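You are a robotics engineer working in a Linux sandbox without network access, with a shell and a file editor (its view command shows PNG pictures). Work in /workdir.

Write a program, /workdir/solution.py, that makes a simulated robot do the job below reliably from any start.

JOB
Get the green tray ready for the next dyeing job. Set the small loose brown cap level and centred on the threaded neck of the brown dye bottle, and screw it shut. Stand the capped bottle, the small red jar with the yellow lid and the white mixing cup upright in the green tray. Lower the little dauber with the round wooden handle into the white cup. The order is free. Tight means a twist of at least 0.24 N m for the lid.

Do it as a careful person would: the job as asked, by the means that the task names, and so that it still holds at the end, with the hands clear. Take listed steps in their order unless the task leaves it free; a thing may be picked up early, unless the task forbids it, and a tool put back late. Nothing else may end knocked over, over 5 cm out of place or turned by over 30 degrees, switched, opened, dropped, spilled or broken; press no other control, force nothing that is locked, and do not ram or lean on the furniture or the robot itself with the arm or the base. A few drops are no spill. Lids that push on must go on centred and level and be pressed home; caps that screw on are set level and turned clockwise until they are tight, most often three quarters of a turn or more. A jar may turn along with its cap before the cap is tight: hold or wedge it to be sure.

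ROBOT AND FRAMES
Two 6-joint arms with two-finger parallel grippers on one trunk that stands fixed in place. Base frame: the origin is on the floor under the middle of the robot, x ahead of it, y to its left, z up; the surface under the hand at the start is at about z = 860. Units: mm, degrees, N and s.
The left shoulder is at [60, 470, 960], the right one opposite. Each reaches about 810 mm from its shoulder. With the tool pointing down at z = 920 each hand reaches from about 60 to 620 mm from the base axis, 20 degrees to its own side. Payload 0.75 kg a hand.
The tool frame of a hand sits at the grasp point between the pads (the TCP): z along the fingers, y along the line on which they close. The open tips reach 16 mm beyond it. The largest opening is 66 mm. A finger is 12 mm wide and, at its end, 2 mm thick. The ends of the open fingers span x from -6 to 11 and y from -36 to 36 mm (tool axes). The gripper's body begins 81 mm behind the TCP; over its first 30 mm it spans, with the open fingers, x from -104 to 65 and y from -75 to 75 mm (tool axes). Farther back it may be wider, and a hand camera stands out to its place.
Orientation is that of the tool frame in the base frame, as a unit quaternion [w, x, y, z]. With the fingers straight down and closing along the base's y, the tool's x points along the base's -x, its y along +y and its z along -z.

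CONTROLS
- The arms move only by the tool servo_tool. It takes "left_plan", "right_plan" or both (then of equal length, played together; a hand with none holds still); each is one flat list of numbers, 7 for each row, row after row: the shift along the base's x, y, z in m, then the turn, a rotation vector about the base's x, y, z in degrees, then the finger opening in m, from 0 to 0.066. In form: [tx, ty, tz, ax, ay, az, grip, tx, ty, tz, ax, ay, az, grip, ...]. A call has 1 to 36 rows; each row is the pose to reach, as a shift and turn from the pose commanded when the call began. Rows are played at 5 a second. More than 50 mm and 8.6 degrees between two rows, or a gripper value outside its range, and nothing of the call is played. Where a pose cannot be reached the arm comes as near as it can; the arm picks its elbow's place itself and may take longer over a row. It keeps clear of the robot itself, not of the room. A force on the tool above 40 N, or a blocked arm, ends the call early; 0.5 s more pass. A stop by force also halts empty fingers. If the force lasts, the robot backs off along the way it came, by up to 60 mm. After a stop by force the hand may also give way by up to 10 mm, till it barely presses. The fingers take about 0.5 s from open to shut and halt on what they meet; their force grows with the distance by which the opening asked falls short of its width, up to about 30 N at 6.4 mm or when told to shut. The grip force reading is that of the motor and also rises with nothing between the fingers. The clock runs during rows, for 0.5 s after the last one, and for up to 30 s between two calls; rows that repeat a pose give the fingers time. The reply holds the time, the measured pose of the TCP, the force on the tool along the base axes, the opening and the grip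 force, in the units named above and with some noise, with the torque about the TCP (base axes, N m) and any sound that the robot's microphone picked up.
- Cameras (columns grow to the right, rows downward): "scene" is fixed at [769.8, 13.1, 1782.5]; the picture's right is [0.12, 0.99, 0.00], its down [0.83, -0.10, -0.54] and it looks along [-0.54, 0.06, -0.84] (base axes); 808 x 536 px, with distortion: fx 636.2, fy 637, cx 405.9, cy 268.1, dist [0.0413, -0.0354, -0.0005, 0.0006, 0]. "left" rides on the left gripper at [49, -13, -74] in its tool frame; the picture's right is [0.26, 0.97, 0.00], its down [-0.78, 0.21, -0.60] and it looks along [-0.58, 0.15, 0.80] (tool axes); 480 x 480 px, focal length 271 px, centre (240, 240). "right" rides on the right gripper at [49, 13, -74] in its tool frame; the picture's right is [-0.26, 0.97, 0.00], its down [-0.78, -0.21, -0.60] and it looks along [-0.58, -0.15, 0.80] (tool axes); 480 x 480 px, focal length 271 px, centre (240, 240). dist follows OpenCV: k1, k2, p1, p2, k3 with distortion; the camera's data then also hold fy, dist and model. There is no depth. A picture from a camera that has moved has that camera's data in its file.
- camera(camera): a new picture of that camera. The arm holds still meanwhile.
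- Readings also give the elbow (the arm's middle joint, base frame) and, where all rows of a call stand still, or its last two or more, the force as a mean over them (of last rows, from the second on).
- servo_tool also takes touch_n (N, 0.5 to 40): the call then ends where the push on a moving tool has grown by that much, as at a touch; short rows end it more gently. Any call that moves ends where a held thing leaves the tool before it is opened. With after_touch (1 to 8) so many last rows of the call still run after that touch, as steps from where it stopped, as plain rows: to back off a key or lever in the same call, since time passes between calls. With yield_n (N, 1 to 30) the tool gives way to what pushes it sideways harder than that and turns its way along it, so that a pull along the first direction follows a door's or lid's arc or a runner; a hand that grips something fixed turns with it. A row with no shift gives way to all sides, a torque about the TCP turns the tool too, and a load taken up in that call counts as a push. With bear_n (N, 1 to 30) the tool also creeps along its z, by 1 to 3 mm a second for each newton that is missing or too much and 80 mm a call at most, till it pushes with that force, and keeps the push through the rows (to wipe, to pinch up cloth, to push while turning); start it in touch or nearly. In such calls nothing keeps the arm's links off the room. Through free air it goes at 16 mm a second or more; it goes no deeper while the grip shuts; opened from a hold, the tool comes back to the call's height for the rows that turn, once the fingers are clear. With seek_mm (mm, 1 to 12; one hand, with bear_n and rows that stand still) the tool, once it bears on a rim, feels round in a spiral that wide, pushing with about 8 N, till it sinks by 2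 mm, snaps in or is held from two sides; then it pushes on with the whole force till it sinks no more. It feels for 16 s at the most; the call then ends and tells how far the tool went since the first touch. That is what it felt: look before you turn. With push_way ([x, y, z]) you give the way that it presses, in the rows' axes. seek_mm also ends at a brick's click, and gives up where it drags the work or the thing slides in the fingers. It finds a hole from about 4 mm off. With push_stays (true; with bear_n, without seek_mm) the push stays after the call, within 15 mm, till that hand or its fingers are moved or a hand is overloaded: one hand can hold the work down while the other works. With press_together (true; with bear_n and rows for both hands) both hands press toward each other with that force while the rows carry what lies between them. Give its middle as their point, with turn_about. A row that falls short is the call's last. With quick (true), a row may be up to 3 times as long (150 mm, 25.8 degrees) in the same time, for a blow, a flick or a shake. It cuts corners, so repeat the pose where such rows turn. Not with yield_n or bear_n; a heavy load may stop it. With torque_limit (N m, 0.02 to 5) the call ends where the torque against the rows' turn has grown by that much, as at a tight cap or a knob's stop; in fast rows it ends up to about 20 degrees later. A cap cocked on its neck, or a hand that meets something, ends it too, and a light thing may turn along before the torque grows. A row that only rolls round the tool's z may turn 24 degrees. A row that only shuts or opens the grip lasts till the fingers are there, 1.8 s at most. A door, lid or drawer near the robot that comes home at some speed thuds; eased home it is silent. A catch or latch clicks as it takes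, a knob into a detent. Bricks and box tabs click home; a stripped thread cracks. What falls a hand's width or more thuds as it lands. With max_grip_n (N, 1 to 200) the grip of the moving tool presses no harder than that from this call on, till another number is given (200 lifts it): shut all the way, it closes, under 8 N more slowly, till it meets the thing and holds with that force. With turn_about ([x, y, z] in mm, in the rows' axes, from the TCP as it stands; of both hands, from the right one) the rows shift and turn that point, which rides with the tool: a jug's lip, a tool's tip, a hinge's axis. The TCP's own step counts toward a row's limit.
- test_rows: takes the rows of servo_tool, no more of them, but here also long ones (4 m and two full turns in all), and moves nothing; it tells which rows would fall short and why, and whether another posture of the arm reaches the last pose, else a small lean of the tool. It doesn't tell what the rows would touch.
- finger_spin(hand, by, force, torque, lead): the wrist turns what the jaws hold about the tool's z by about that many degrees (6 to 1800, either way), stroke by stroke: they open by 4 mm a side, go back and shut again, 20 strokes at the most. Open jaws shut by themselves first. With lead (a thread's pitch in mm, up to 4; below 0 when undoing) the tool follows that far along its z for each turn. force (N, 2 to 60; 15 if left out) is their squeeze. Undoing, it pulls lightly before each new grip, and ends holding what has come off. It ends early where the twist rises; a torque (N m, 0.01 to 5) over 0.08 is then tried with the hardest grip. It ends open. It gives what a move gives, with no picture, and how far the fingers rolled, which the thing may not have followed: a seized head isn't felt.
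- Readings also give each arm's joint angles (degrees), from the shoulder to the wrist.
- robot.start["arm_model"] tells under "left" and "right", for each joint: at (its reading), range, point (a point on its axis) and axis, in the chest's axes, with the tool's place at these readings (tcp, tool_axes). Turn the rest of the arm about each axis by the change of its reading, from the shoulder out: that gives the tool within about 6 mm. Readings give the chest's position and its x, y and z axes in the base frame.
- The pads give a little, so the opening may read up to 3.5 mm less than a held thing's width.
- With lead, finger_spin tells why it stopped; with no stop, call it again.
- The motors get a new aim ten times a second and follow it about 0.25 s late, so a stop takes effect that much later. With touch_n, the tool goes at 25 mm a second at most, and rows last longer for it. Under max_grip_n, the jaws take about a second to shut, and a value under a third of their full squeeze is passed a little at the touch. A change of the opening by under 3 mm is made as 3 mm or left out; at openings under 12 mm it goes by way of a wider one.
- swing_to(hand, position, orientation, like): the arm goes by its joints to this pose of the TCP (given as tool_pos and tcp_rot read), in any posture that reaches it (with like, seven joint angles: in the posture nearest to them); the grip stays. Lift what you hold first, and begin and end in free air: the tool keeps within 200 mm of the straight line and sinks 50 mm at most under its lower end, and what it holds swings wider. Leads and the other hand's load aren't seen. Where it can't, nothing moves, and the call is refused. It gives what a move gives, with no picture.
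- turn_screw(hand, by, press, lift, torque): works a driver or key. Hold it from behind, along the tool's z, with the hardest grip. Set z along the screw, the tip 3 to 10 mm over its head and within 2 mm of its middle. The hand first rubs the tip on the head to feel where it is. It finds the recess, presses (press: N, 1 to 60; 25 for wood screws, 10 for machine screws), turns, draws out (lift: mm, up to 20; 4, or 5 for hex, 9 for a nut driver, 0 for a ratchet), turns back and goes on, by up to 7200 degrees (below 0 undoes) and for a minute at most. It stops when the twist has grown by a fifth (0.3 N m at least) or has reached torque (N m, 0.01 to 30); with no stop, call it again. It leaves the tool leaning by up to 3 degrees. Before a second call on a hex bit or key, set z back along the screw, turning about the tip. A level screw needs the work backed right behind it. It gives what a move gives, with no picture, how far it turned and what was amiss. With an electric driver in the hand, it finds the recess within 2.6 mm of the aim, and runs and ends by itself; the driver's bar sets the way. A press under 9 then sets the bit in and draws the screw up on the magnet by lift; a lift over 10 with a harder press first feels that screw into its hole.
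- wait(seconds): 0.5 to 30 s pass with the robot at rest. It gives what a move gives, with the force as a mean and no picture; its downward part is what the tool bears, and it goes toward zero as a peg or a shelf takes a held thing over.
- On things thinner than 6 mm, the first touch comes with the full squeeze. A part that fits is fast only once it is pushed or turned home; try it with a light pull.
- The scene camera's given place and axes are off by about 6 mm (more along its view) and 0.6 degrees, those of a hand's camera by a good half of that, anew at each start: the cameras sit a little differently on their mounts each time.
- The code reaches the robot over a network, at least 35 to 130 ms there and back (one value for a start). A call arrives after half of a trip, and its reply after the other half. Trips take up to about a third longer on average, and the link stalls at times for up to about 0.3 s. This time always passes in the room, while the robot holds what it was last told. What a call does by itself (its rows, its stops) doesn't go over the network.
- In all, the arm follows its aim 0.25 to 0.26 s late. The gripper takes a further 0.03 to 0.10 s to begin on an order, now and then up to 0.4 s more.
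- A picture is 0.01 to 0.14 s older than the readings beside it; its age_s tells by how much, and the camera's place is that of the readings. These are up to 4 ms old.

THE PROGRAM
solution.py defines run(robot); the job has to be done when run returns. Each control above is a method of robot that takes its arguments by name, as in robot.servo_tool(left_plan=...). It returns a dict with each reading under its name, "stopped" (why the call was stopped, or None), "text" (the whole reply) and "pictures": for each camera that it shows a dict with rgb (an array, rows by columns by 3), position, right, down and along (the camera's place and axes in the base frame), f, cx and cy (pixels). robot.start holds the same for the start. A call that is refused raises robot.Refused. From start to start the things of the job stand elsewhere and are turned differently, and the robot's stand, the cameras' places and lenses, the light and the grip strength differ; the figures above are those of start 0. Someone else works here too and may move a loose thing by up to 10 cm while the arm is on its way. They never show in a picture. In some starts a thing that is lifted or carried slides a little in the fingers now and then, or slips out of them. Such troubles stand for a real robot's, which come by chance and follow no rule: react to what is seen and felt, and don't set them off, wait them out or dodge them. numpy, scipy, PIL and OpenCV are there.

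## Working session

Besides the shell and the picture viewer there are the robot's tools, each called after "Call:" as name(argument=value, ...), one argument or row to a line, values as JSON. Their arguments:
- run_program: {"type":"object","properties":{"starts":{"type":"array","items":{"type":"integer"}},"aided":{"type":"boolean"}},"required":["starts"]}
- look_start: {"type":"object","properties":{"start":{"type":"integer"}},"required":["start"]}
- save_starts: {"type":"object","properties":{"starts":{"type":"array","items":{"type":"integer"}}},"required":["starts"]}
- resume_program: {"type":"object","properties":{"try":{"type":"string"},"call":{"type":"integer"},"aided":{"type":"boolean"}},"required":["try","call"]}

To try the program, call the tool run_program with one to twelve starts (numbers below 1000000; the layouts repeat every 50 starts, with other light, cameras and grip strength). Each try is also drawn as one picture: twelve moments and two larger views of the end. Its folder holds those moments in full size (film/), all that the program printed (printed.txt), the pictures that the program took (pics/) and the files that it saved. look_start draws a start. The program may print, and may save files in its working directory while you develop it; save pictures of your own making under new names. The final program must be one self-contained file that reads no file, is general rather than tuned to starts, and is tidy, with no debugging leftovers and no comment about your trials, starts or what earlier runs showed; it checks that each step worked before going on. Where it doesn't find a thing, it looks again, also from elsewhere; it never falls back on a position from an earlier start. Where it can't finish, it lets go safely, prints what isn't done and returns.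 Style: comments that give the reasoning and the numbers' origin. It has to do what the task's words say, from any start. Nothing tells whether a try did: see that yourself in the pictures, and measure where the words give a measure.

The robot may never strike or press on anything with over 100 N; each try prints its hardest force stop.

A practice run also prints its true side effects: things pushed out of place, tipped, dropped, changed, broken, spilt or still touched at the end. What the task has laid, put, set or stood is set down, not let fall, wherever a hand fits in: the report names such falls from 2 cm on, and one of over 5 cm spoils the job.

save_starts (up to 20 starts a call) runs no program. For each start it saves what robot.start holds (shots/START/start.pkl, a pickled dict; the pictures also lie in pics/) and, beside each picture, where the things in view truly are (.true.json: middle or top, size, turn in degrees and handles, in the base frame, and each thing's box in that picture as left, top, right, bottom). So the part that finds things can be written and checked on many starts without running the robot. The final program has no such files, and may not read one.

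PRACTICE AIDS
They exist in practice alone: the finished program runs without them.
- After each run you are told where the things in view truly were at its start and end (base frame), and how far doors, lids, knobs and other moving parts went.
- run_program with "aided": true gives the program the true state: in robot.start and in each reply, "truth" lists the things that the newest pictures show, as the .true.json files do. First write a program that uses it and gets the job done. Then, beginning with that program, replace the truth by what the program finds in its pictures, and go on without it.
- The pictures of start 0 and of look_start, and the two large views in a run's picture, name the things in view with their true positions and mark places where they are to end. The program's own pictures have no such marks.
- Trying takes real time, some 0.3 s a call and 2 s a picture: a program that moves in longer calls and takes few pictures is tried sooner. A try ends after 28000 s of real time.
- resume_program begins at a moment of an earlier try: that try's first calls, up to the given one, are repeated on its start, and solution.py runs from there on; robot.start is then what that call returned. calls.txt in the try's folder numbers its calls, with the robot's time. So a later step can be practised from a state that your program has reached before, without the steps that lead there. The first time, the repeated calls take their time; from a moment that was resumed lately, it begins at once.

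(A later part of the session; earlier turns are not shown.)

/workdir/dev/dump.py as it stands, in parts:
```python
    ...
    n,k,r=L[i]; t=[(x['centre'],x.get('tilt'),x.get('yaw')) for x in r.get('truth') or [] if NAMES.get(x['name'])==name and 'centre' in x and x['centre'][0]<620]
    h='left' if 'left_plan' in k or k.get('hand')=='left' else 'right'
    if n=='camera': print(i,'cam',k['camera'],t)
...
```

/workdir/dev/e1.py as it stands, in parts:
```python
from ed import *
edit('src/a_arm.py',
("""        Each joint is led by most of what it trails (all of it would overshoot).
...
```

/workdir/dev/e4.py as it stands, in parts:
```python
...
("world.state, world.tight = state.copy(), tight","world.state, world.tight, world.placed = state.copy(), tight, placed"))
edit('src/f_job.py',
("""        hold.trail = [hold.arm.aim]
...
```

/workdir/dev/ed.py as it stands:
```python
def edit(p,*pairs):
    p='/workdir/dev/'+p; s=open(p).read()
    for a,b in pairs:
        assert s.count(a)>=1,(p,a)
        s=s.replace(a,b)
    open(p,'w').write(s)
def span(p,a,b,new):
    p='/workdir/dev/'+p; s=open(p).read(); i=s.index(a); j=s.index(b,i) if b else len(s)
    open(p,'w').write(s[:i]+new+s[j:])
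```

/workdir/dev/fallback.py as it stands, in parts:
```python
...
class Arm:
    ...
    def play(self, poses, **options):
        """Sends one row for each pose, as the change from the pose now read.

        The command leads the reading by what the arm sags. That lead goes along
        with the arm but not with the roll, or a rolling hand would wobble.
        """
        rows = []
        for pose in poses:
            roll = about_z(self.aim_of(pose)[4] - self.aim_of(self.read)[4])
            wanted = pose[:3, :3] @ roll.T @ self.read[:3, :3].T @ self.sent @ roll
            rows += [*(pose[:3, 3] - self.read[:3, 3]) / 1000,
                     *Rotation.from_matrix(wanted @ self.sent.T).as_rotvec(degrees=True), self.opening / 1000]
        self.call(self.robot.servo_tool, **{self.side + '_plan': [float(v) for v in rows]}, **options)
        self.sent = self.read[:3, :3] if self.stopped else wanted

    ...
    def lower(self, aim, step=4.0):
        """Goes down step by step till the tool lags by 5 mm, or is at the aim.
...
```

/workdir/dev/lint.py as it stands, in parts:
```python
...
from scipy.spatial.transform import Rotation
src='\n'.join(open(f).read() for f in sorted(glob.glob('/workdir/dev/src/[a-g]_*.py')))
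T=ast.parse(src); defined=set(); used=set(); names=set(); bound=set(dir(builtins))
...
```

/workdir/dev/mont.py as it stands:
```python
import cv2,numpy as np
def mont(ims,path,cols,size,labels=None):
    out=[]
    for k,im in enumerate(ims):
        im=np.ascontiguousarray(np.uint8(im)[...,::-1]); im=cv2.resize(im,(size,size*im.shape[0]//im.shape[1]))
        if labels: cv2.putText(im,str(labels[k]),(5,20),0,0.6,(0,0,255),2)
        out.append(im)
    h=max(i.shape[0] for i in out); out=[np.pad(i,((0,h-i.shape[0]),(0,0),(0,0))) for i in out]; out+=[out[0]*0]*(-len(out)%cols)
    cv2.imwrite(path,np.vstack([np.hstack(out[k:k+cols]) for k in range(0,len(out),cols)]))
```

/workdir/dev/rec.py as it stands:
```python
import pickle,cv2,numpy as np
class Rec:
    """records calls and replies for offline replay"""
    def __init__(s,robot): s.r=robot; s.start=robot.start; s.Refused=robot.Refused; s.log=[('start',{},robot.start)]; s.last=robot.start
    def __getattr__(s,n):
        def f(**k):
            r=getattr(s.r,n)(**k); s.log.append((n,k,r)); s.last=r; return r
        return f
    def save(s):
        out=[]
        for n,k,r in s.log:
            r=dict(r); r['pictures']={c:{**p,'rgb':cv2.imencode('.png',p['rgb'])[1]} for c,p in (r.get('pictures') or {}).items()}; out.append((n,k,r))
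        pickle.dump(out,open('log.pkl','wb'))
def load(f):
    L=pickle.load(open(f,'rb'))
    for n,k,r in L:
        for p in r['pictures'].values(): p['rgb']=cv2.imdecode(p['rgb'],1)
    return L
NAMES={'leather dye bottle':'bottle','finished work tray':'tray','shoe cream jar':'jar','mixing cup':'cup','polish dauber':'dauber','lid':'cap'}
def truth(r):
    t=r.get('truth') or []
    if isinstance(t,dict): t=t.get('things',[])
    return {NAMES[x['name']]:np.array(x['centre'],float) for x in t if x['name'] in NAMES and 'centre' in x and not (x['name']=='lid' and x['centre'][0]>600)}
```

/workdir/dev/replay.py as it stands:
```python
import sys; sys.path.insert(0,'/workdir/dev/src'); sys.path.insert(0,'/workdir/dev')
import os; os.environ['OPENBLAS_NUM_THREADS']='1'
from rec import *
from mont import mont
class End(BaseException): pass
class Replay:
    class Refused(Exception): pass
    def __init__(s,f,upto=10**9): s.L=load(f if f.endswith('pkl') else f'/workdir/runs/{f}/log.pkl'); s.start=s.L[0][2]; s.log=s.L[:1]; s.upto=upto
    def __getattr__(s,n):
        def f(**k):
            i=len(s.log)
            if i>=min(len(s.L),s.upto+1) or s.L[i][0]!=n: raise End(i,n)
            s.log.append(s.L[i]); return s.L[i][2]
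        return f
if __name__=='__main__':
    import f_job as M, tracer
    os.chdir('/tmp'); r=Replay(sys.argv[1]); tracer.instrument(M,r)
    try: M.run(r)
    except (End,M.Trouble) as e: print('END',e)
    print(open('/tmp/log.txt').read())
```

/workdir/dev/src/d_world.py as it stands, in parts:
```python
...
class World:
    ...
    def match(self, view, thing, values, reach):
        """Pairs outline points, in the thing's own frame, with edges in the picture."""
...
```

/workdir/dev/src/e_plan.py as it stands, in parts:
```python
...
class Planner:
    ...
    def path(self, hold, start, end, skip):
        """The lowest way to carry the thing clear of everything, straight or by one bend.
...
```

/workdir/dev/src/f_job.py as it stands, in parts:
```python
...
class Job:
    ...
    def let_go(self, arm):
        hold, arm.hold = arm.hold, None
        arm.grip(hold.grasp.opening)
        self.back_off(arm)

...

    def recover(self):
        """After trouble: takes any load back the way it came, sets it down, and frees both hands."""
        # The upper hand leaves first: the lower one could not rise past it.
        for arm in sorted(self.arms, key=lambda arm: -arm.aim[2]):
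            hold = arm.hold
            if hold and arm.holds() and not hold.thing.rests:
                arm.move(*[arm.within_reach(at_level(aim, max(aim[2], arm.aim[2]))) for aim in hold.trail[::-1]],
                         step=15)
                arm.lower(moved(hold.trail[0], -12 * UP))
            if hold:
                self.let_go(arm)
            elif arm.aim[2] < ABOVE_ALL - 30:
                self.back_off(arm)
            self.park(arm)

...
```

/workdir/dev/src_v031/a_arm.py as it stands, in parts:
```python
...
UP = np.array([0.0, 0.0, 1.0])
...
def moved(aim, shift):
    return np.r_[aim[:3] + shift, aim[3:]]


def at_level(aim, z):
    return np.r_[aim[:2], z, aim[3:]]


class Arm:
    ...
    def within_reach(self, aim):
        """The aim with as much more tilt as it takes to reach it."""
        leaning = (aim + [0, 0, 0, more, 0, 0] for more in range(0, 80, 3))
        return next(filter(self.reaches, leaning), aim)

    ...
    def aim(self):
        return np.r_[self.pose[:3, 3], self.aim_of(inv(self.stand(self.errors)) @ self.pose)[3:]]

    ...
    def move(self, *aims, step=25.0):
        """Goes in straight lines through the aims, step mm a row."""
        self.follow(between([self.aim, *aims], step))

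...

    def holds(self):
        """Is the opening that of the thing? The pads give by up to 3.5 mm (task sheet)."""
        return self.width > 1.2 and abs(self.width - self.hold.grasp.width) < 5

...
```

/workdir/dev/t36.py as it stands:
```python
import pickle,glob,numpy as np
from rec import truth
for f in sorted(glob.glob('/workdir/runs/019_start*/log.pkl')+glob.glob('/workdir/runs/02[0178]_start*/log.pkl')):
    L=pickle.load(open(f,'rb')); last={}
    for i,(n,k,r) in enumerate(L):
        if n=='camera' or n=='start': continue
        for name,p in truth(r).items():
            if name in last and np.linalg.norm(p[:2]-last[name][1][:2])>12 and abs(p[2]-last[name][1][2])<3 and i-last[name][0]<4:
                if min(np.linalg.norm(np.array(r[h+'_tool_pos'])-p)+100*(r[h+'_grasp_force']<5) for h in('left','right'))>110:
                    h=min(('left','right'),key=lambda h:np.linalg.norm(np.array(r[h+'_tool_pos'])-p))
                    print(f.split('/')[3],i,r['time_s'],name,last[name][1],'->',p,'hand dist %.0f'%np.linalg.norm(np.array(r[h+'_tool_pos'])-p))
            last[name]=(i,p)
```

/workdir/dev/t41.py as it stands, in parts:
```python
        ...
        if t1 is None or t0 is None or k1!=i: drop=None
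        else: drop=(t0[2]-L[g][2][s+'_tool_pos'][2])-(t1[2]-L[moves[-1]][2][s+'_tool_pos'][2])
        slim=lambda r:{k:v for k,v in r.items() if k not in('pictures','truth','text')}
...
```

Call:
run_program(
  starts=[50,51,52,53,54,62,67,69],
  aided=true,
)

```text
start 50: the program ran to its end; ended at 765 s after 373 calls; force stops 0; side effects: none; picture: runs/033_start50/film.png
truly, at the start (base frame, mm): leather dye bottle middle [355.0, 27.0, 924.0], turned -163.0 degrees; finished work tray top [405.0, -159.0, 863.0], turned 90.0 degrees; shoe cream jar middle [382.0, 179.0, 890.0], turned -92.0 degrees; mixing cup middle [264.0, -266.0, 898.0], turned 52.0 degrees; polish dauber middle [293.0, -118.0, 895.0], turned -147.0 degrees; finished work tray middle [405.0, -159.0, 872.0], turned 90.0 degrees; lid middle [260.0, -59.0, 868.0], turned 90.0 degrees; polish tin middle [520.0, -229.0, 872.0], turned -61.0 degrees; polish tin middle [520.0, -314.0, 872.0], turned -25.0 degrees; dusty shoe middle [551.0, 620.0, 902.0], turned -86.0 degrees; open polish tin middle [530.0, -29.0, 867.0], turned -90.0 degrees; buckle drawer middle [385.0, 535.0, 740.0], slid to 0.0 (shut 0.0, open 336.0)
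truly, at the end (base frame, mm): leather dye bottle middle [405.0, -78.0, 928.0], turned 6.0 degrees; finished work tray top [405.0, -159.0, 863.0], turned 90.0 degrees; shoe cream jar middle [405.0, -157.0, 894.0], turned -138.0 degrees; mixing cup middle [405.0, -232.0, 902.0], turned 50.0 degrees; polish dauber middle [407.0, -232.0, 903.0], turned -168.0 degrees; polish tin middle [520.0, -314.0, 872.0], turned -25.0 degrees; dusty shoe middle [551.0, 620.0, 902.0], turned -86.0 degrees; polish tin middle [520.0, -229.0, 872.0], turned -61.0 degrees; finished work tray middle [405.0, -159.0, 872.0], turned 90.0 degrees; lid middle [405.0, -78.0, 988.0], turned 150.0 degrees
truly, parts that move: buckle drawer slides from 0 (shut) to 336 (open) mm: 0 at the start, 0 to 0 on the way, 0 at the end; brush drawer slides from 0 (shut) to 336 (open) mm: 0 at the start, 0 to 0 on the way, 0 at the end; polish drawer slides from 0 (shut) to 336 (open) mm: 0 at the start, 0 to 0 on the way, 0 at the end; dye drawer slides from 0 (shut) to 336 (open) mm: 0 at the start, 0 to 0 on the way, 0 at the end; sealer timer dial turns from 0 (shut) to 180 (open) degrees: 0 at the start, 0 to 0 on the way, 0 at the end; heel tip drawer slides from 0 (shut) to 336 (open) mm: 0 at the start, 0 to 0 on the way, 0 at the end
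Looking again: the right arm did not arrive: stopped in row 5 (right hand): the held thing left the tool; the commanded pose is now the measured one.
Looking again: the bottle is not seen where it should be.
Done: bottle shut tight; bottle, jar and cup in the tray; dauber in the cup.

start 51: the program ran to its end; ended at 534 s after 287 calls; force stops 0; side effects: none; picture: runs/033_start51/film.png
truly, at the start (base frame, mm): leather dye bottle middle [264.0, 148.0, 924.0], turned -73.0 degrees; finished work tray top [405.0, -152.0, 863.0], turned 90.0 degrees; shoe cream jar middle [507.0, 176.0, 890.0], turned -56.0 degrees; mixing cup middle [281.0, -352.0, 898.0], turned -135.0 degrees; polish dauber middle [244.0, -115.0, 895.0], turned 128.0 degrees; lid middle [260.0, -52.0, 868.0], turned 90.0 degrees; finished work tray middle [405.0, -152.0, 872.0], turned 90.0 degrees; polish tin middle [520.0, -307.0, 872.0], turned -25.0 degrees; polish tin middle [520.0, -222.0, 872.0], turned -61.0 degrees; open polish tin middle [530.0, -22.0, 867.0], turned -90.0 degrees; polish drawer middle [385.0, 66.0, 740.0], slid to 0.0 (shut 0.0, open 336.0); button pack middle [670.0, -272.0, 863.0], turned -91.0 degrees; button pack middle [670.0, -177.0, 863.0], turned -92.0 degrees
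truly, at the end (base frame, mm): leather dye bottle middle [404.0, -152.0, 928.0], turned -75.0 degrees; finished work tray top [405.0, -152.0, 863.0], turned 90.0 degrees; shoe cream jar middle [406.0, -70.0, 894.0], turned -80.0 degrees; mixing cup middle [404.0, -226.0, 902.0], turned -122.0 degrees; polish dauber middle [405.0, -225.0, 903.0], turned 103.0 degrees; lid middle [404.0, -152.0, 988.0], turned -163.0 degrees; polish tin middle [520.0, -307.0, 872.0], turned -25.0 degrees; polish tin middle [520.0, -222.0, 872.0], turned -61.0 degrees; finished work tray middle [405.0, -152.0, 872.0], turned 90.0 degrees
truly, parts that move: polish drawer slides from 0 (shut) to 336 (open) mm: 0 at the start, 0 to 0 on the way, 0 at the end; brush drawer slides from 0 (shut) to 336 (open) mm: 0 at the start, 0 to 0 on the way, 0 at the end; sealer timer dial turns from 0 (shut) to 180 (open) degrees: 0 at the start, 0 to 0 on the way, 0 at the end; foil stamper switch turns from 0 (shut) to 70 (open) degrees: 0 at the start, 0 to 0 on the way, 0 at the end; foil stamper ram slides from 0 (shut) to 40 (open) mm: 0 at the start, 0 to 0 on the way, 0 at the end; sealer arm turns from 0 (shut) to 38 (open) degrees: -0 at the start, -0 to -0 on the way, -0 at the end; dye drawer slides from 0 (shut) to 336 (open) mm: 0 at the start, 0 to 0 on the way, 0 at the end
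Done: bottle shut tight; bottle, jar and cup in the tray; dauber in the cup.

start 52: the program ran to its end; ended at 598 s after 293 calls; force stops 0; side effects: none; picture: runs/033_start52/film.png
truly, at the start (base frame, mm): leather dye bottle middle [349.0, 99.0, 924.0], turned -65.0 degrees; finished work tray top [405.0, -143.0, 863.0], turned 90.0 degrees; shoe cream jar middle [517.0, 77.0, 890.0], turned 58.0 degrees; mixing cup middle [270.0, -202.0, 898.0], turned 75.0 degrees; polish dauber middle [259.0, -113.0, 895.0], turned -55.0 degrees; finished work tray middle [405.0, -143.0, 872.0], turned 90.0 degrees; polish tin middle [520.0, -298.0, 872.0], turned -25.0 degrees; polish tin middle [520.0, -213.0, 872.0], turned -61.0 degrees; lid middle [260.0, -43.0, 868.0], turned 90.0 degrees; dusty shoe middle [551.0, 670.0, 902.0], turned -86.0 degrees; brush drawer middle [385.0, -353.0, 740.0], slid to 0.0 (shut 0.0, open 336.0); buckle drawer middle [385.0, 584.0, 740.0], slid to 0.0 (shut 0.0, open 336.0)
truly, at the end (base frame, mm): leather dye bottle middle [403.0, -141.0, 928.0], turned -55.0 degrees; finished work tray top [405.0, -143.0, 863.0], turned 90.0 degrees; shoe cream jar middle [405.0, -62.0, 894.0], turned 11.0 degrees; mixing cup middle [401.0, -215.0, 902.0], turned 69.0 degrees; polish dauber middle [401.0, -215.0, 903.0], turned -78.0 degrees; lid middle [403.0, -141.0, 988.0], turned -165.0 degrees; polish tin middle [520.0, -298.0, 872.0], turned -25.0 degrees; polish tin middle [520.0, -213.0, 872.0], turned -61.0 degrees; finished work tray middle [405.0, -143.0, 872.0], turned 90.0 degrees
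truly, parts that move: brush drawer slides from 0 (shut) to 336 (open) mm: 0 at the start, 0 to 0 on the way, 0 at the end; buckle drawer slides from 0 (shut) to 336 (open) mm: 0 at the start, 0 to 0 on the way, 0 at the end; sealer timer dial turns from 0 (shut) to 180 (open) degrees: 0 at the start, 0 to 0 on the way, 0 at the end; sealer arm turns from 0 (shut) to 38 (open) degrees: -0 at the start, -0 to -0 on the way, -0 at the end; polish drawer slides from 0 (shut) to 336 (open) mm: 0 at the start, 0 to 0 on the way, 0 at the end; dye drawer slides from 0 (shut) to 336 (open) mm: 0 at the start, 0 to 0 on the way, 0 at the end; foil stamper switch turns from 0 (shut) to 70 (open) degrees: 0 at the start, 0 to 0 on the way, 0 at the end
Looking again: the jar is not seen where it should be.
Done: bottle shut tight; bottle, jar and cup in the tray; dauber in the cup.

start 53: the program ran to its end; ended at 647 s after 350 calls; force stops 0; side effects: none; picture: runs/033_start53/film.png
truly, at the start (base frame, mm): leather dye bottle middle [438.0, 264.0, 924.0], turned -4.0 degrees; finished work tray top [455.0, -64.0, 863.0], turned 90.0 degrees; shoe cream jar middle [559.0, 311.0, 890.0], turned 92.0 degrees; mixing cup middle [286.0, -217.0, 898.0], turned -12.0 degrees; polish dauber middle [288.0, -23.0, 895.0], turned 105.0 degrees; lid middle [310.0, 36.0, 868.0], turned 90.0 degrees; finished work tray middle [455.0, -64.0, 872.0], turned 90.0 degrees; polish tin middle [570.0, -134.0, 872.0], turned -61.0 degrees; polish tin middle [570.0, -219.0, 872.0], turned -25.0 degrees; buckle drawer middle [435.0, 684.0, 740.0], slid to 0.0 (shut 0.0, open 336.0); open polish tin middle [580.0, 66.0, 867.0], turned -90.0 degrees; dusty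 shoe middle [601.0, 770.0, 902.0], turned -86.0 degrees; brush drawer middle [435.0, -253.0, 740.0], slid to 0.0 (shut 0.0, open 336.0)
truly, at the end (base frame, mm): leather dye bottle middle [455.0, 15.0, 928.0], turned -33.0 degrees; finished work tray top [455.0, -64.0, 863.0], turned 90.0 degrees; shoe cream jar middle [453.0, -64.0, 894.0], turned 36.0 degrees; mixing cup middle [455.0, -141.0, 902.0], turned -16.0 degrees; polish dauber middle [458.0, -140.0, 903.0], turned 75.0 degrees
truly, parts that move: buckle drawer slides from 0 (shut) to 336 (open) mm: 0 at the start, 0 to 0 on the way, 0 at the end; brush drawer slides from 0 (shut) to 336 (open) mm: 0 at the start, 0 to 0 on the way, 0 at the end; sealer timer dial turns from 0 (shut) to 180 (open) degrees: 0 at the start, 0 to 0 on the way, 0 at the end; foil stamper switch turns from 0 (shut) to 70 (open) degrees: 0 at the start, 0 to 0 on the way, 0 at the end; foil stamper ram slides from 0 (shut) to 40 (open) mm: 0 at the start, 0 to 0 on the way, 0 at the end; sealer arm turns from 0 (shut) to 38 (open) degrees: -0 at the start, -0 to -0 on the way, -0 at the end; polish drawer slides from 0 (shut) to 336 (open) mm: 0 at the start, 0 to 0 on the way, 0 at the end; dye drawer slides from 0 (shut) to 336 (open) mm: 0 at the start, 0 to 0 on the way, 0 at the end
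Looking again: the fingers are 30 mm apart: they do not hold the bottle.
Done: bottle shut tight; bottle, jar and cup in the tray; dauber in the cup.

start 54: the program ran to its end; ended at 523 s after 292 calls; force stops 0; side effects: none; picture: runs/033_start54/film.png
truly, at the start (base frame, mm): leather dye bottle middle [288.0, 0.0, 924.0], turned 17.0 degrees; finished work tray top [405.0, -179.0, 863.0], turned 90.0 degrees; shoe cream jar middle [451.0, 31.0, 890.0], turned 169.0 degrees; mixing cup middle [276.0, -271.0, 898.0], turned 40.0 degrees; polish dauber middle [232.0, -170.0, 895.0], turned -173.0 degrees; dusty shoe middle [551.0, 620.0, 902.0], turned -86.0 degrees; polish tin middle [520.0, -334.0, 872.0], turned -25.0 degrees; finished work tray middle [405.0, -179.0, 872.0], turned 90.0 degrees; polish tin middle [520.0, -249.0, 872.0], turned -61.0 degrees; lid middle [260.0, -79.0, 868.0], turned 90.0 degrees; stiffened felt disc middle [685.0, 636.0, 861.0], turned -90.0 degrees; card holder middle [730.0, 400.0, 862.0], turned -95.0 degrees; button pack middle [670.0, -299.0, 863.0], turned -91.0 degrees; ribbon reel middle [680.0, -479.0, 875.0], turned -90.0 degrees; lid middle [720.0, -384.0, 906.0], turned -90.0 degrees; faded bag flap middle [650.0, 210.0, 862.0], turned -90.0 degrees
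truly, at the end (base frame, mm): leather dye bottle middle [405.0, -99.0, 928.0], turned 3.0 degrees; finished work tray top [405.0, -179.0, 863.0], turned 90.0 degrees; shoe cream jar middle [405.0, -177.0, 894.0], turned 156.0 degrees; mixing cup middle [404.0, -251.0, 902.0], turned 40.0 degrees; polish dauber middle [405.0, -250.0, 903.0], turned 158.0 degrees; polish tin middle [520.0, -334.0, 872.0], turned -25.0 degrees; dusty shoe middle [551.0, 620.0, 902.0], turned -86.0 degrees; polish tin middle [520.0, -249.0, 872.0], turned -61.0 degrees; finished work tray middle [405.0, -179.0, 872.0], turned 90.0 degrees; lid middle [405.0, -99.0, 988.0], turned 159.0 degrees
truly, parts that move: brush drawer slides from 0 (shut) to 336 (open) mm: 0 at the start, 0 to 0 on the way, 0 at the end; polish drawer slides from 0 (shut) to 336 (open) mm: 0 at the start, 0 to 0 on the way, 0 at the end; sealer timer dial turns from 0 (shut) to 180 (open) degrees: 0 at the start, 0 to 0 on the way, 0 at the end; dye drawer slides from 0 (shut) to 336 (open) mm: 0 at the start, 0 to 0 on the way, 0 at the end
Done: bottle shut tight; bottle, jar and cup in the tray; dauber in the cup.

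start 62: the program ran to its end; ended at 522 s after 279 calls; force stops 0; side effects: none; picture: runs/033_start62/film.png
truly, at the start (base frame, mm): leather dye bottle middle [456.0, 174.0, 924.0], turned 95.0 degrees; finished work tray top [455.0, -119.0, 863.0], turned 90.0 degrees; shoe cream jar middle [553.0, 118.0, 890.0], turned -129.0 degrees; mixing cup middle [316.0, -301.0, 898.0], turned 128.0 degrees; polish dauber middle [338.0, -141.0, 895.0], turned -104.0 degrees; lid middle [310.0, -19.0, 868.0], turned 90.0 degrees; finished work tray middle [455.0, -119.0, 872.0], turned 90.0 degrees; polish tin middle [570.0, -189.0, 872.0], turned -61.0 degrees; polish tin middle [570.0, -274.0, 872.0], turned -25.0 degrees; open polish tin middle [580.0, 11.0, 867.0], turned -90.0 degrees; polish drawer middle [435.0, 16.0, 740.0], slid to 0.0 (shut 0.0, open 336.0)
truly, at the end (base frame, mm): leather dye bottle middle [453.0, -118.0, 928.0], turned 48.0 degrees; finished work tray top [455.0, -119.0, 863.0], turned 90.0 degrees; shoe cream jar middle [456.0, -38.0, 894.0], turned -150.0 degrees; mixing cup middle [451.0, -197.0, 902.0], turned 143.0 degrees; polish dauber middle [451.0, -196.0, 903.0], turned -121.0 degrees; dusty shoe middle [601.0, 570.0, 902.0], turned -86.0 degrees; brush drawer middle [435.0, -453.0, 740.0], slid to 0.0 (shut 0.0, open 336.0); lid middle [453.0, -118.0, 988.0], turned 146.0 degrees; polish tin middle [570.0, -274.0, 872.0], turned -25.0 degrees
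truly, parts that move: polish drawer slides from 0 (shut) to 336 (open) mm: 0 at the start, 0 to 0 on the way, 0 at the end; brush drawer slides from 0 (shut) to 336 (open) mm: 0 at the start, 0 to 0 on the way, 0 at the end; buckle drawer slides from 0 (shut) to 336 (open) mm: 0 at the start, 0 to 0 on the way, 0 at the end; sealer timer dial turns from 0 (shut) to 180 (open) degrees: 0 at the start, 0 to 0 on the way, 0 at the end; foil stamper switch turns from 0 (shut) to 70 (open) degrees: 0 at the start, 0 to 0 on the way, 0 at the end; dye drawer slides from 0 (shut) to 336 (open) mm: 0 at the start, 0 to 0 on the way, 0 at the end
Done: bottle shut tight; bottle, jar and cup in the tray; dauber in the cup.

start 67: the program ran to its end; ended at 468 s after 262 calls; force stops 0; side effects: none; picture: runs/033_start67/film.png
truly, at the start (base frame, mm): leather dye bottle middle [379.0, 241.0, 924.0], turned -92.0 degrees; finished work tray top [432.0, 50.0, 863.0], turned 90.0 degrees; shoe cream jar middle [600.0, 343.0, 890.0], turned -90.0 degrees; mixing cup middle [357.0, -148.0, 898.0], turned -76.0 degrees; polish dauber middle [302.0, 25.0, 895.0], turned 80.0 degrees; lid middle [287.0, 150.0, 868.0], turned 90.0 degrees; finished work tray middle [432.0, 50.0, 872.0], turned 90.0 degrees; polish tin middle [547.0, -20.0, 872.0], turned -61.0 degrees; polish tin middle [547.0, -105.0, 872.0], turned -25.0 degrees; open polish tin middle [557.0, 180.0, 867.0], turned -90.0 degrees; polish drawer middle [435.0, 216.0, 740.0], slid to 0.0 (shut 0.0, open 336.0)
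truly, at the end (base frame, mm): leather dye bottle middle [432.0, 128.0, 928.0], turned -98.0 degrees; finished work tray top [432.0, 50.0, 863.0], turned 90.0 degrees; shoe cream jar middle [434.0, 51.0, 894.0], turned -125.0 degrees; mixing cup middle [427.0, -35.0, 902.0], turned -74.0 degrees; polish dauber middle [430.0, -33.0, 903.0], turned 56.0 degrees; lid middle [432.0, 128.0, 988.0], turned 171.0 degrees
truly, parts that move: polish drawer slides from 0 (shut) to 336 (open) mm: 0 at the start, 0 to 0 on the way, 0 at the end; sealer timer dial turns from 0 (shut) to 180 (open) degrees: 0 at the start, 0 to 0 on the way, 0 at the end; foil stamper switch turns from 0 (shut) to 70 (open) degrees: 0 at the start, 0 to 0 on the way, 0 at the end; foil stamper ram slides from 0 (shut) to 40 (open) mm: 0 at the start, 0 to 0 on the way, 0 at the end; sealer arm turns from 0 (shut) to 38 (open) degrees: -0 at the start, -0 to -0 on the way, -0 at the end; dye drawer slides from 0 (shut) to 336 (open) mm: 0 at the start, 0 to 0 on the way, 0 at the end
Done: bottle shut tight; bottle, jar and cup in the tray; dauber in the cup.

start 69: the program ran to its end; ended at 558 s after 312 calls; force stops 0; side effects: none; picture: runs/033_start69/film.png
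truly, at the start (base frame, mm): leather dye bottle middle [438.0, 25.0, 924.0], turned 76.0 degrees; finished work tray top [405.0, -208.0, 863.0], turned 90.0 degrees; shoe cream jar middle [379.0, 177.0, 890.0], turned 127.0 degrees; mixing cup middle [361.0, -431.0, 898.0], turned -63.0 degrees; polish dauber middle [249.0, -169.0, 895.0], turned -30.0 degrees; dusty shoe middle [551.0, 620.0, 902.0], turned -86.0 degrees; polish tin middle [520.0, -363.0, 872.0], turned -25.0 degrees; polish tin middle [520.0, -278.0, 872.0], turned -61.0 degrees; finished work tray middle [405.0, -208.0, 872.0], turned 90.0 degrees; buckle drawer middle [385.0, 534.0, 740.0], slid to 0.0 (shut 0.0, open 336.0); brush drawer middle [385.0, -403.0, 740.0], slid to 0.0 (shut 0.0, open 336.0); stiffened felt disc middle [685.0, 636.0, 861.0], turned -90.0 degrees; card holder middle [730.0, 400.0, 862.0], turned -95.0 degrees; ribbon reel middle [680.0, -508.0, 875.0], turned -90.0 degrees; lid middle [260.0, -108.0, 868.0], turned 90.0 degrees; button pack middle [670.0, -328.0, 863.0], turned -91.0 degrees
truly, at the end (base frame, mm): leather dye bottle middle [404.0, -129.0, 928.0], turned 67.0 degrees; finished work tray top [405.0, -208.0, 863.0], turned 90.0 degrees; shoe cream jar middle [405.0, -205.0, 894.0], turned 74.0 degrees; mixing cup middle [405.0, -281.0, 902.0], turned -29.0 degrees; polish dauber middle [406.0, -281.0, 903.0], turned -61.0 degrees; polish tin middle [520.0, -363.0, 872.0], turned -25.0 degrees; dusty shoe middle [551.0, 620.0, 902.0], turned -86.0 degrees; lid middle [404.0, -129.0, 988.0], turned -148.0 degrees; finished work tray middle [405.0, -208.0, 872.0], turned 90.0 degrees; polish tin middle [520.0, -278.0, 872.0], turned -61.0 degrees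; brush drawer middle [385.0, -403.0, 740.0], slid to 0.0 (shut 0.0, open 336.0); buckle drawer middle [385.0, 534.0, 740.0], slid to 0.0 (shut 0.0, open 336.0)
truly, parts that move: buckle drawer slides from 0 (shut) to 336 (open) mm: 0 at the start, 0 to 0 on the way, 0 at the end; brush drawer slides from 0 (shut) to 336 (open) mm: 0 at the start, 0 to 0 on the way, 0 at the end; polish drawer slides from 0 (shut) to 336 (open) mm: 0 at the start, 0 to 0 on the way, 0 at the end; sealer timer dial turns from 0 (shut) to 180 (open) degrees: 0 at the start, 0 to 0 on the way, 0 at the end; heel tip drawer slides from 0 (shut) to 336 (open) mm: 0 at the start, 0 to 0 on the way, 0 at the end; dye drawer slides from 0 (shut) to 336 (open) mm: 0 at the start, 0 to 0 on the way, 0 at the end
Done: bottle shut tight; bottle, jar and cup in the tray; dauber in the cup.
```

```bash
cd /workdir && cat dev/show.sh; for s in 50 52 53; do echo == $s; grep -B4 -A2 "TROUBLE" runs/033_start$s/log.txt | cut -c1-170 | grep -v settle; done; tail -3 runs/033_start53/log.txt
```

```text
#!/bin/bash
# show.sh RUN pattern starts...
r=$1; p=$2; shift; shift
for s in "$@"; do echo "== $s"; grep -E "$p" /workdir/runs/${r}_start$s/log.txt | sed 's/array//g; s/np.float64//g; s/  */ /g' | cut -c1-${W:-190}; done
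== 50
[156]   look ('bottle', array([357.2,  28. , 860. ]), array([355.,  27., 924.]))
[159]   grip right (0,) 48.5 [357.5  29.2 931.6  24.5   0.3   0.1]
[162]   load bottle 0.57 [-1.1 -0.2 -3.8 -0.1  3.2]
[163] TROUBLE in follow the right arm did not arrive: stopped in row 5 (right hand): the held thing left the tool; the commanded pose is now the measured one
[164]   grip right (66.0,) 65.8 [343.1  -6.4 984.6  24.7  -0.    0.2]
[167] find tray True [ 398. -160.  860.] [ 405. -159.  872.] [0.52, 0.51]
--
[189] find bottle True [342.1  17.2 860. ] [341.  -1. 924.] [0.39, 0.24]
[189] find dauber True [ 409.4 -230.5  870. ] [ 407. -231.  903.] [0.44, 0.42]
[189] find cap True [261.7 -58.2 860. ] [260. -59. 868.] [0.61, 0.2]
[189] STEP ('bottle', 'right', 24, (0, 0), array([ 270., -180.,  860.]), 4, np.float64(978.0001437467524))
[191] TROUBLE in look the bottle is not seen where it should be
[193] find tray True [ 398. -160.  860.] [ 405. -159.  872.] [0.52, 0.51]
[215] find tray True [ 404.  -163.6  860. ] [ 405. -159.  872.] [0.61, 0.6]
== 52
[25] find bottle True [346.4  98.8 860. ] [349.  99. 924.] [0.49, 0.23]
[25] find dauber True [ 256.3 -113.2  860. ] [ 259. -113.  895.] [0.52, 0.13]
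[25] find cap True [257.5 -42.9 860. ] [260. -43. 868.] [0.58, 0.24]
[25] STEP ('jar', 'left', 30, (0, 0), array([401.8, -63.6, 863. ]), 12, np.float64(943.9959562305528))
[27] TROUBLE in look the jar is not seen where it should be
[30] find tray True [ 395. -140.  860.] [ 405. -143.  872.] [0.63, 0.63]
[52] find tray True [ 412.8 -141.6  860. ] [ 405. -143.  872.] [0.77, 0.75]
== 53
[258]   look ('bottle', array([341.2, 175.7, 860. ]), array([339., 179., 924.]))
[263]   grip left (0,) 49.0 [342.  176.1 930.9  36.1   0.3   0.1]
[265] TROUBLE in feel_load the fingers are 30 mm apart: they do not hold the bottle
[266]   grip left (66.0,) 66.0 [344.6 174.9 983.8  37.5   0.1  -0.3]
[269] find tray True [448. -64. 860.] [455. -64. 872.] [0.61, 0.5]
[350] find bottle True [454.9  14.  863. ] [455.  15. 928.] [0.43, 0.18]
[350] find dauber True [ 453.2 -138.2  870. ] [ 458. -140.  903.] [0.45, 0.45]
[350] find cap True [454.1  14.1 979. ] [455.  15. 988.] [0.55, 0.21]
```

View /workdir/runs/033_start53/film.png

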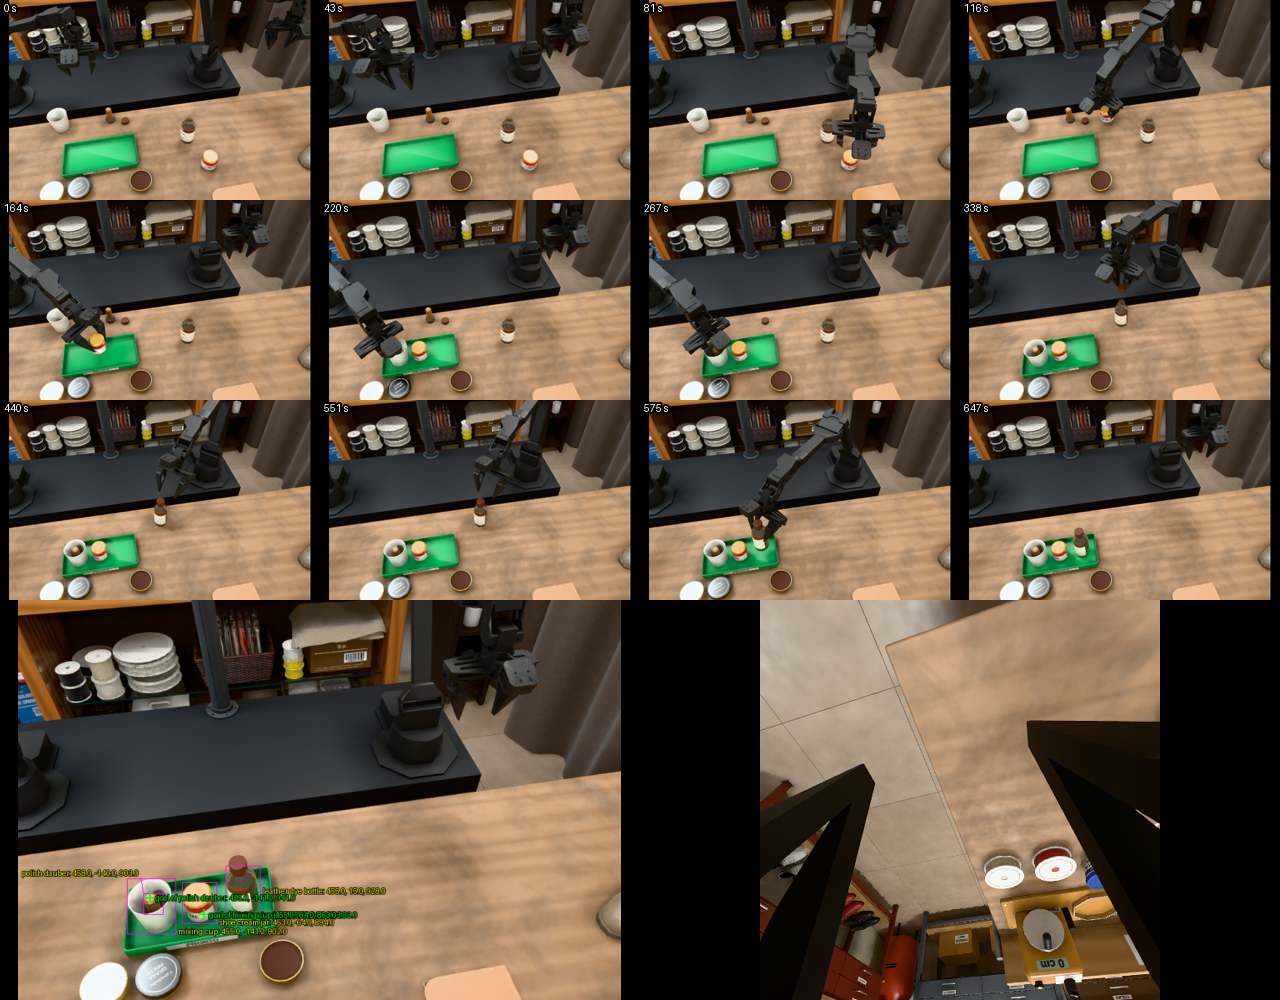

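```bash
cd /workdir && cat > dev/t45.py <<'E'
from replay import *
import glob,re
for f in sorted(glob.glob('/workdir/runs/0[23]*_start*/log.txt')):
    ev=[(int(re.match(r'\[(\d+)',l)[1]),l) for l in open(f) if 'TROUBLE in' in l and ('left the' in l or 'do not hold' in l) and ('in follow' in l or 'in feel' in l)]
    if not ev: continue
    L=pickle.load(open(f.replace('log.txt','log.pkl'),'rb'))
    for i,l in ev:
        k=max(k for k in range(i+1) if L[k][0]=='servo_tool'); s='left' if 'left_plan' in L[k][1] else 'right'
        print(f.split('/')[3],i,s,'width',L[k][2][s+'_width'],'z',L[k][2][s+'_tool_pos'][2],'left' if 'left the' in l else l[-20:].strip(),[x for x in L[k][2]['text'].splitlines() if 'sound' in x.lower()])
E
dev/py t45.py
```

```text
021_start17 98 right width 0.0 z 1016.7 left []
021_start19 66 right width 0.0 z 942.6 left []
023_start17 276 right width 0.0 z 903.7 left []
024_start8 33 right width 6.5 z 924.6 do not hold the cup []
026_start12 62 right width 0.0 z 1018.1 left []
027_start21 103 right width 0.0 z 984.0 left []
027_start21 304 left width 0.0 z 960.8 left []
028_start30 87 right width 35.0 z 973.9 not hold the bottle []
028_start30 126 right width 26.0 z 978.1 left []
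032_start12 67 right width 0.0 z 980.6 left []
032_start12 366 right width 0.0 z 1016.0 left []
033_start50 163 right width 0.0 z 986.2 left []
033_start53 265 left width 30.3 z 982.9 not hold the bottle []
```

```bash
cd /workdir && cat > /tmp/e.py <<'E'
import sys; sys.path.insert(0,'/workdir/dev')
from ed import *
span('src/f_job.py','    def recover(self):','            if hold:\n                self.let_go(arm)','''    def take_back(self, hold):
        """Carries a load back the way it came and lowers it by feel."""
        arm, away = hold.arm, norm((hold.arm.aim - hold.trail[0])[:2]) > 15
        # A bottle that has slid till the fingers hold its neck hangs some 45 mm lower.
        level = arm.aim[2] + 45 * (away and not arm.holds())
        arm.move(*[arm.within_reach(at_level(aim, max(aim[2], level))) for aim in [arm.aim, *hold.trail[::-1]]],
                 step=15)
        arm.lower(moved(hold.trail[0], -12 * UP))

    def recover(self):
        """After trouble: sets any load down where it came from, and frees both hands."""
        # The upper hand leaves first: the lower one could not rise past it.
        for arm in sorted(self.arms, key=lambda arm: -arm.aim[2]):
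            hold = arm.hold
            if hold and not arm.empty() and not hold.thing.rests:
                self.take_back(hold)
''')
edit('src/a_arm.py',('''    def holds(self):
''','''    def empty(self):
        """Have the fingers shut on nothing? The thinnest thing, the cup's wall, reads over 2 mm."""
        return self.width < 1.2

    def holds(self):
'''),('return self.width > 1.2 and abs(','return not self.empty() and abs('))
E
python3 /tmp/e.py; sed -n '/def take_back/,/# The cap/p' dev/src/f_job.py; dev/py t36.py | tail -3; dev/py lint.py
```

```text
    def take_back(self, hold):
        """Carries a load back the way it came and lowers it by feel."""
        arm, away = hold.arm, norm((hold.arm.aim - hold.trail[0])[:2]) > 15
        # A bottle that has slid till the fingers hold its neck hangs some 45 mm lower.
        level = arm.aim[2] + 45 * (away and not arm.holds())
        arm.move(*[arm.within_reach(at_level(aim, max(aim[2], level))) for aim in [arm.aim, *hold.trail[::-1]]],
                 step=15)
        arm.lower(moved(hold.trail[0], -12 * UP))

    def recover(self):
        """After trouble: sets any load down where it came from, and frees both hands."""
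        # The upper hand leaves first: the lower one could not rise past it.
        for arm in sorted(self.arms, key=lambda arm: -arm.aim[2]):
            hold = arm.hold
            if hold and not arm.empty() and not hold.thing.rests:
                self.take_back(hold)
            if hold:
                self.let_go(arm)
            elif arm.aim[2] < ABOVE_ALL - 30:
                self.back_off(arm)
            self.park(arm)

    # The cap.
027_start20 29 84.6 cup [ 237. -383.  898.] -> [ 252. -309.  898.] hand dist 94
027_start24 62 143.4 cup [ 237. -179.  898.] -> [ 300. -186.  898.] hand dist 85
028_start29 59 144.0 cup [ 255. -237.  898.] -> [ 320. -243.  898.] hand dist 87
attr? set() name? set()
unused set() long []
```

```bash
cd /workdir && sed -n 1,14p runs/033_start52/log.txt | cut -c1-150; grep "find jar" runs/033_start52/log.txt | head -2; cat dev/t36.py | head -5
```

```text
[3] find tray True [ 395. -141.  860.] [ 405. -143.  872.] [0.63, 0.63]
[25] find tray True [ 411.4 -142.4  860. ] [ 405. -143.  872.] [0.78, 0.77]
[25] find cup True [ 267.9 -201.6  860. ] [ 270. -202.  898.] [0.6, 0.29]
[25] find jar True [515.2  77.4 860. ] [517.  77. 890.] [0.54, 0.28]
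[25] find bottle True [346.4  98.8 860. ] [349.  99. 924.] [0.49, 0.23]
[25] find dauber True [ 256.3 -113.2  860. ] [ 259. -113.  895.] [0.52, 0.13]
[25] find cap True [257.5 -42.9 860. ] [260. -43. 868.] [0.58, 0.24]
[25] STEP ('jar', 'left', 30, (0, 0), array([401.8, -63.6, 863. ]), 12, np.float64(943.9959562305528))
[27] TROUBLE in look the jar is not seen where it should be
[30] find tray True [ 395. -140.  860.] [ 405. -143.  872.] [0.63, 0.63]
[52] find tray True [ 412.8 -141.6  860. ] [ 405. -143.  872.] [0.77, 0.75]
[52] find cup True [ 267.2 -202.   860. ] [ 270. -202.  898.] [0.61, 0.28]
[52] find jar True [531.3 154.2 860. ] [534. 154. 890.] [0.5, 0.28]
[52] find bottle True [346.5  99.8 860. ] [349.  99. 924.] [0.47, 0.23]
[25] find jar True [515.2  77.4 860. ] [517.  77. 890.] [0.54, 0.28]
[52] find jar True [531.3 154.2 860. ] [534. 154. 890.] [0.5, 0.28]
import pickle,glob,numpy as np
from rec import truth
for f in sorted(glob.glob('/workdir/runs/019_start*/log.pkl')+glob.glob('/workdir/runs/02[0178]_start*/log.pkl')):
    L=pickle.load(open(f,'rb')); last={}
    for i,(n,k,r) in enumerate(L):
```

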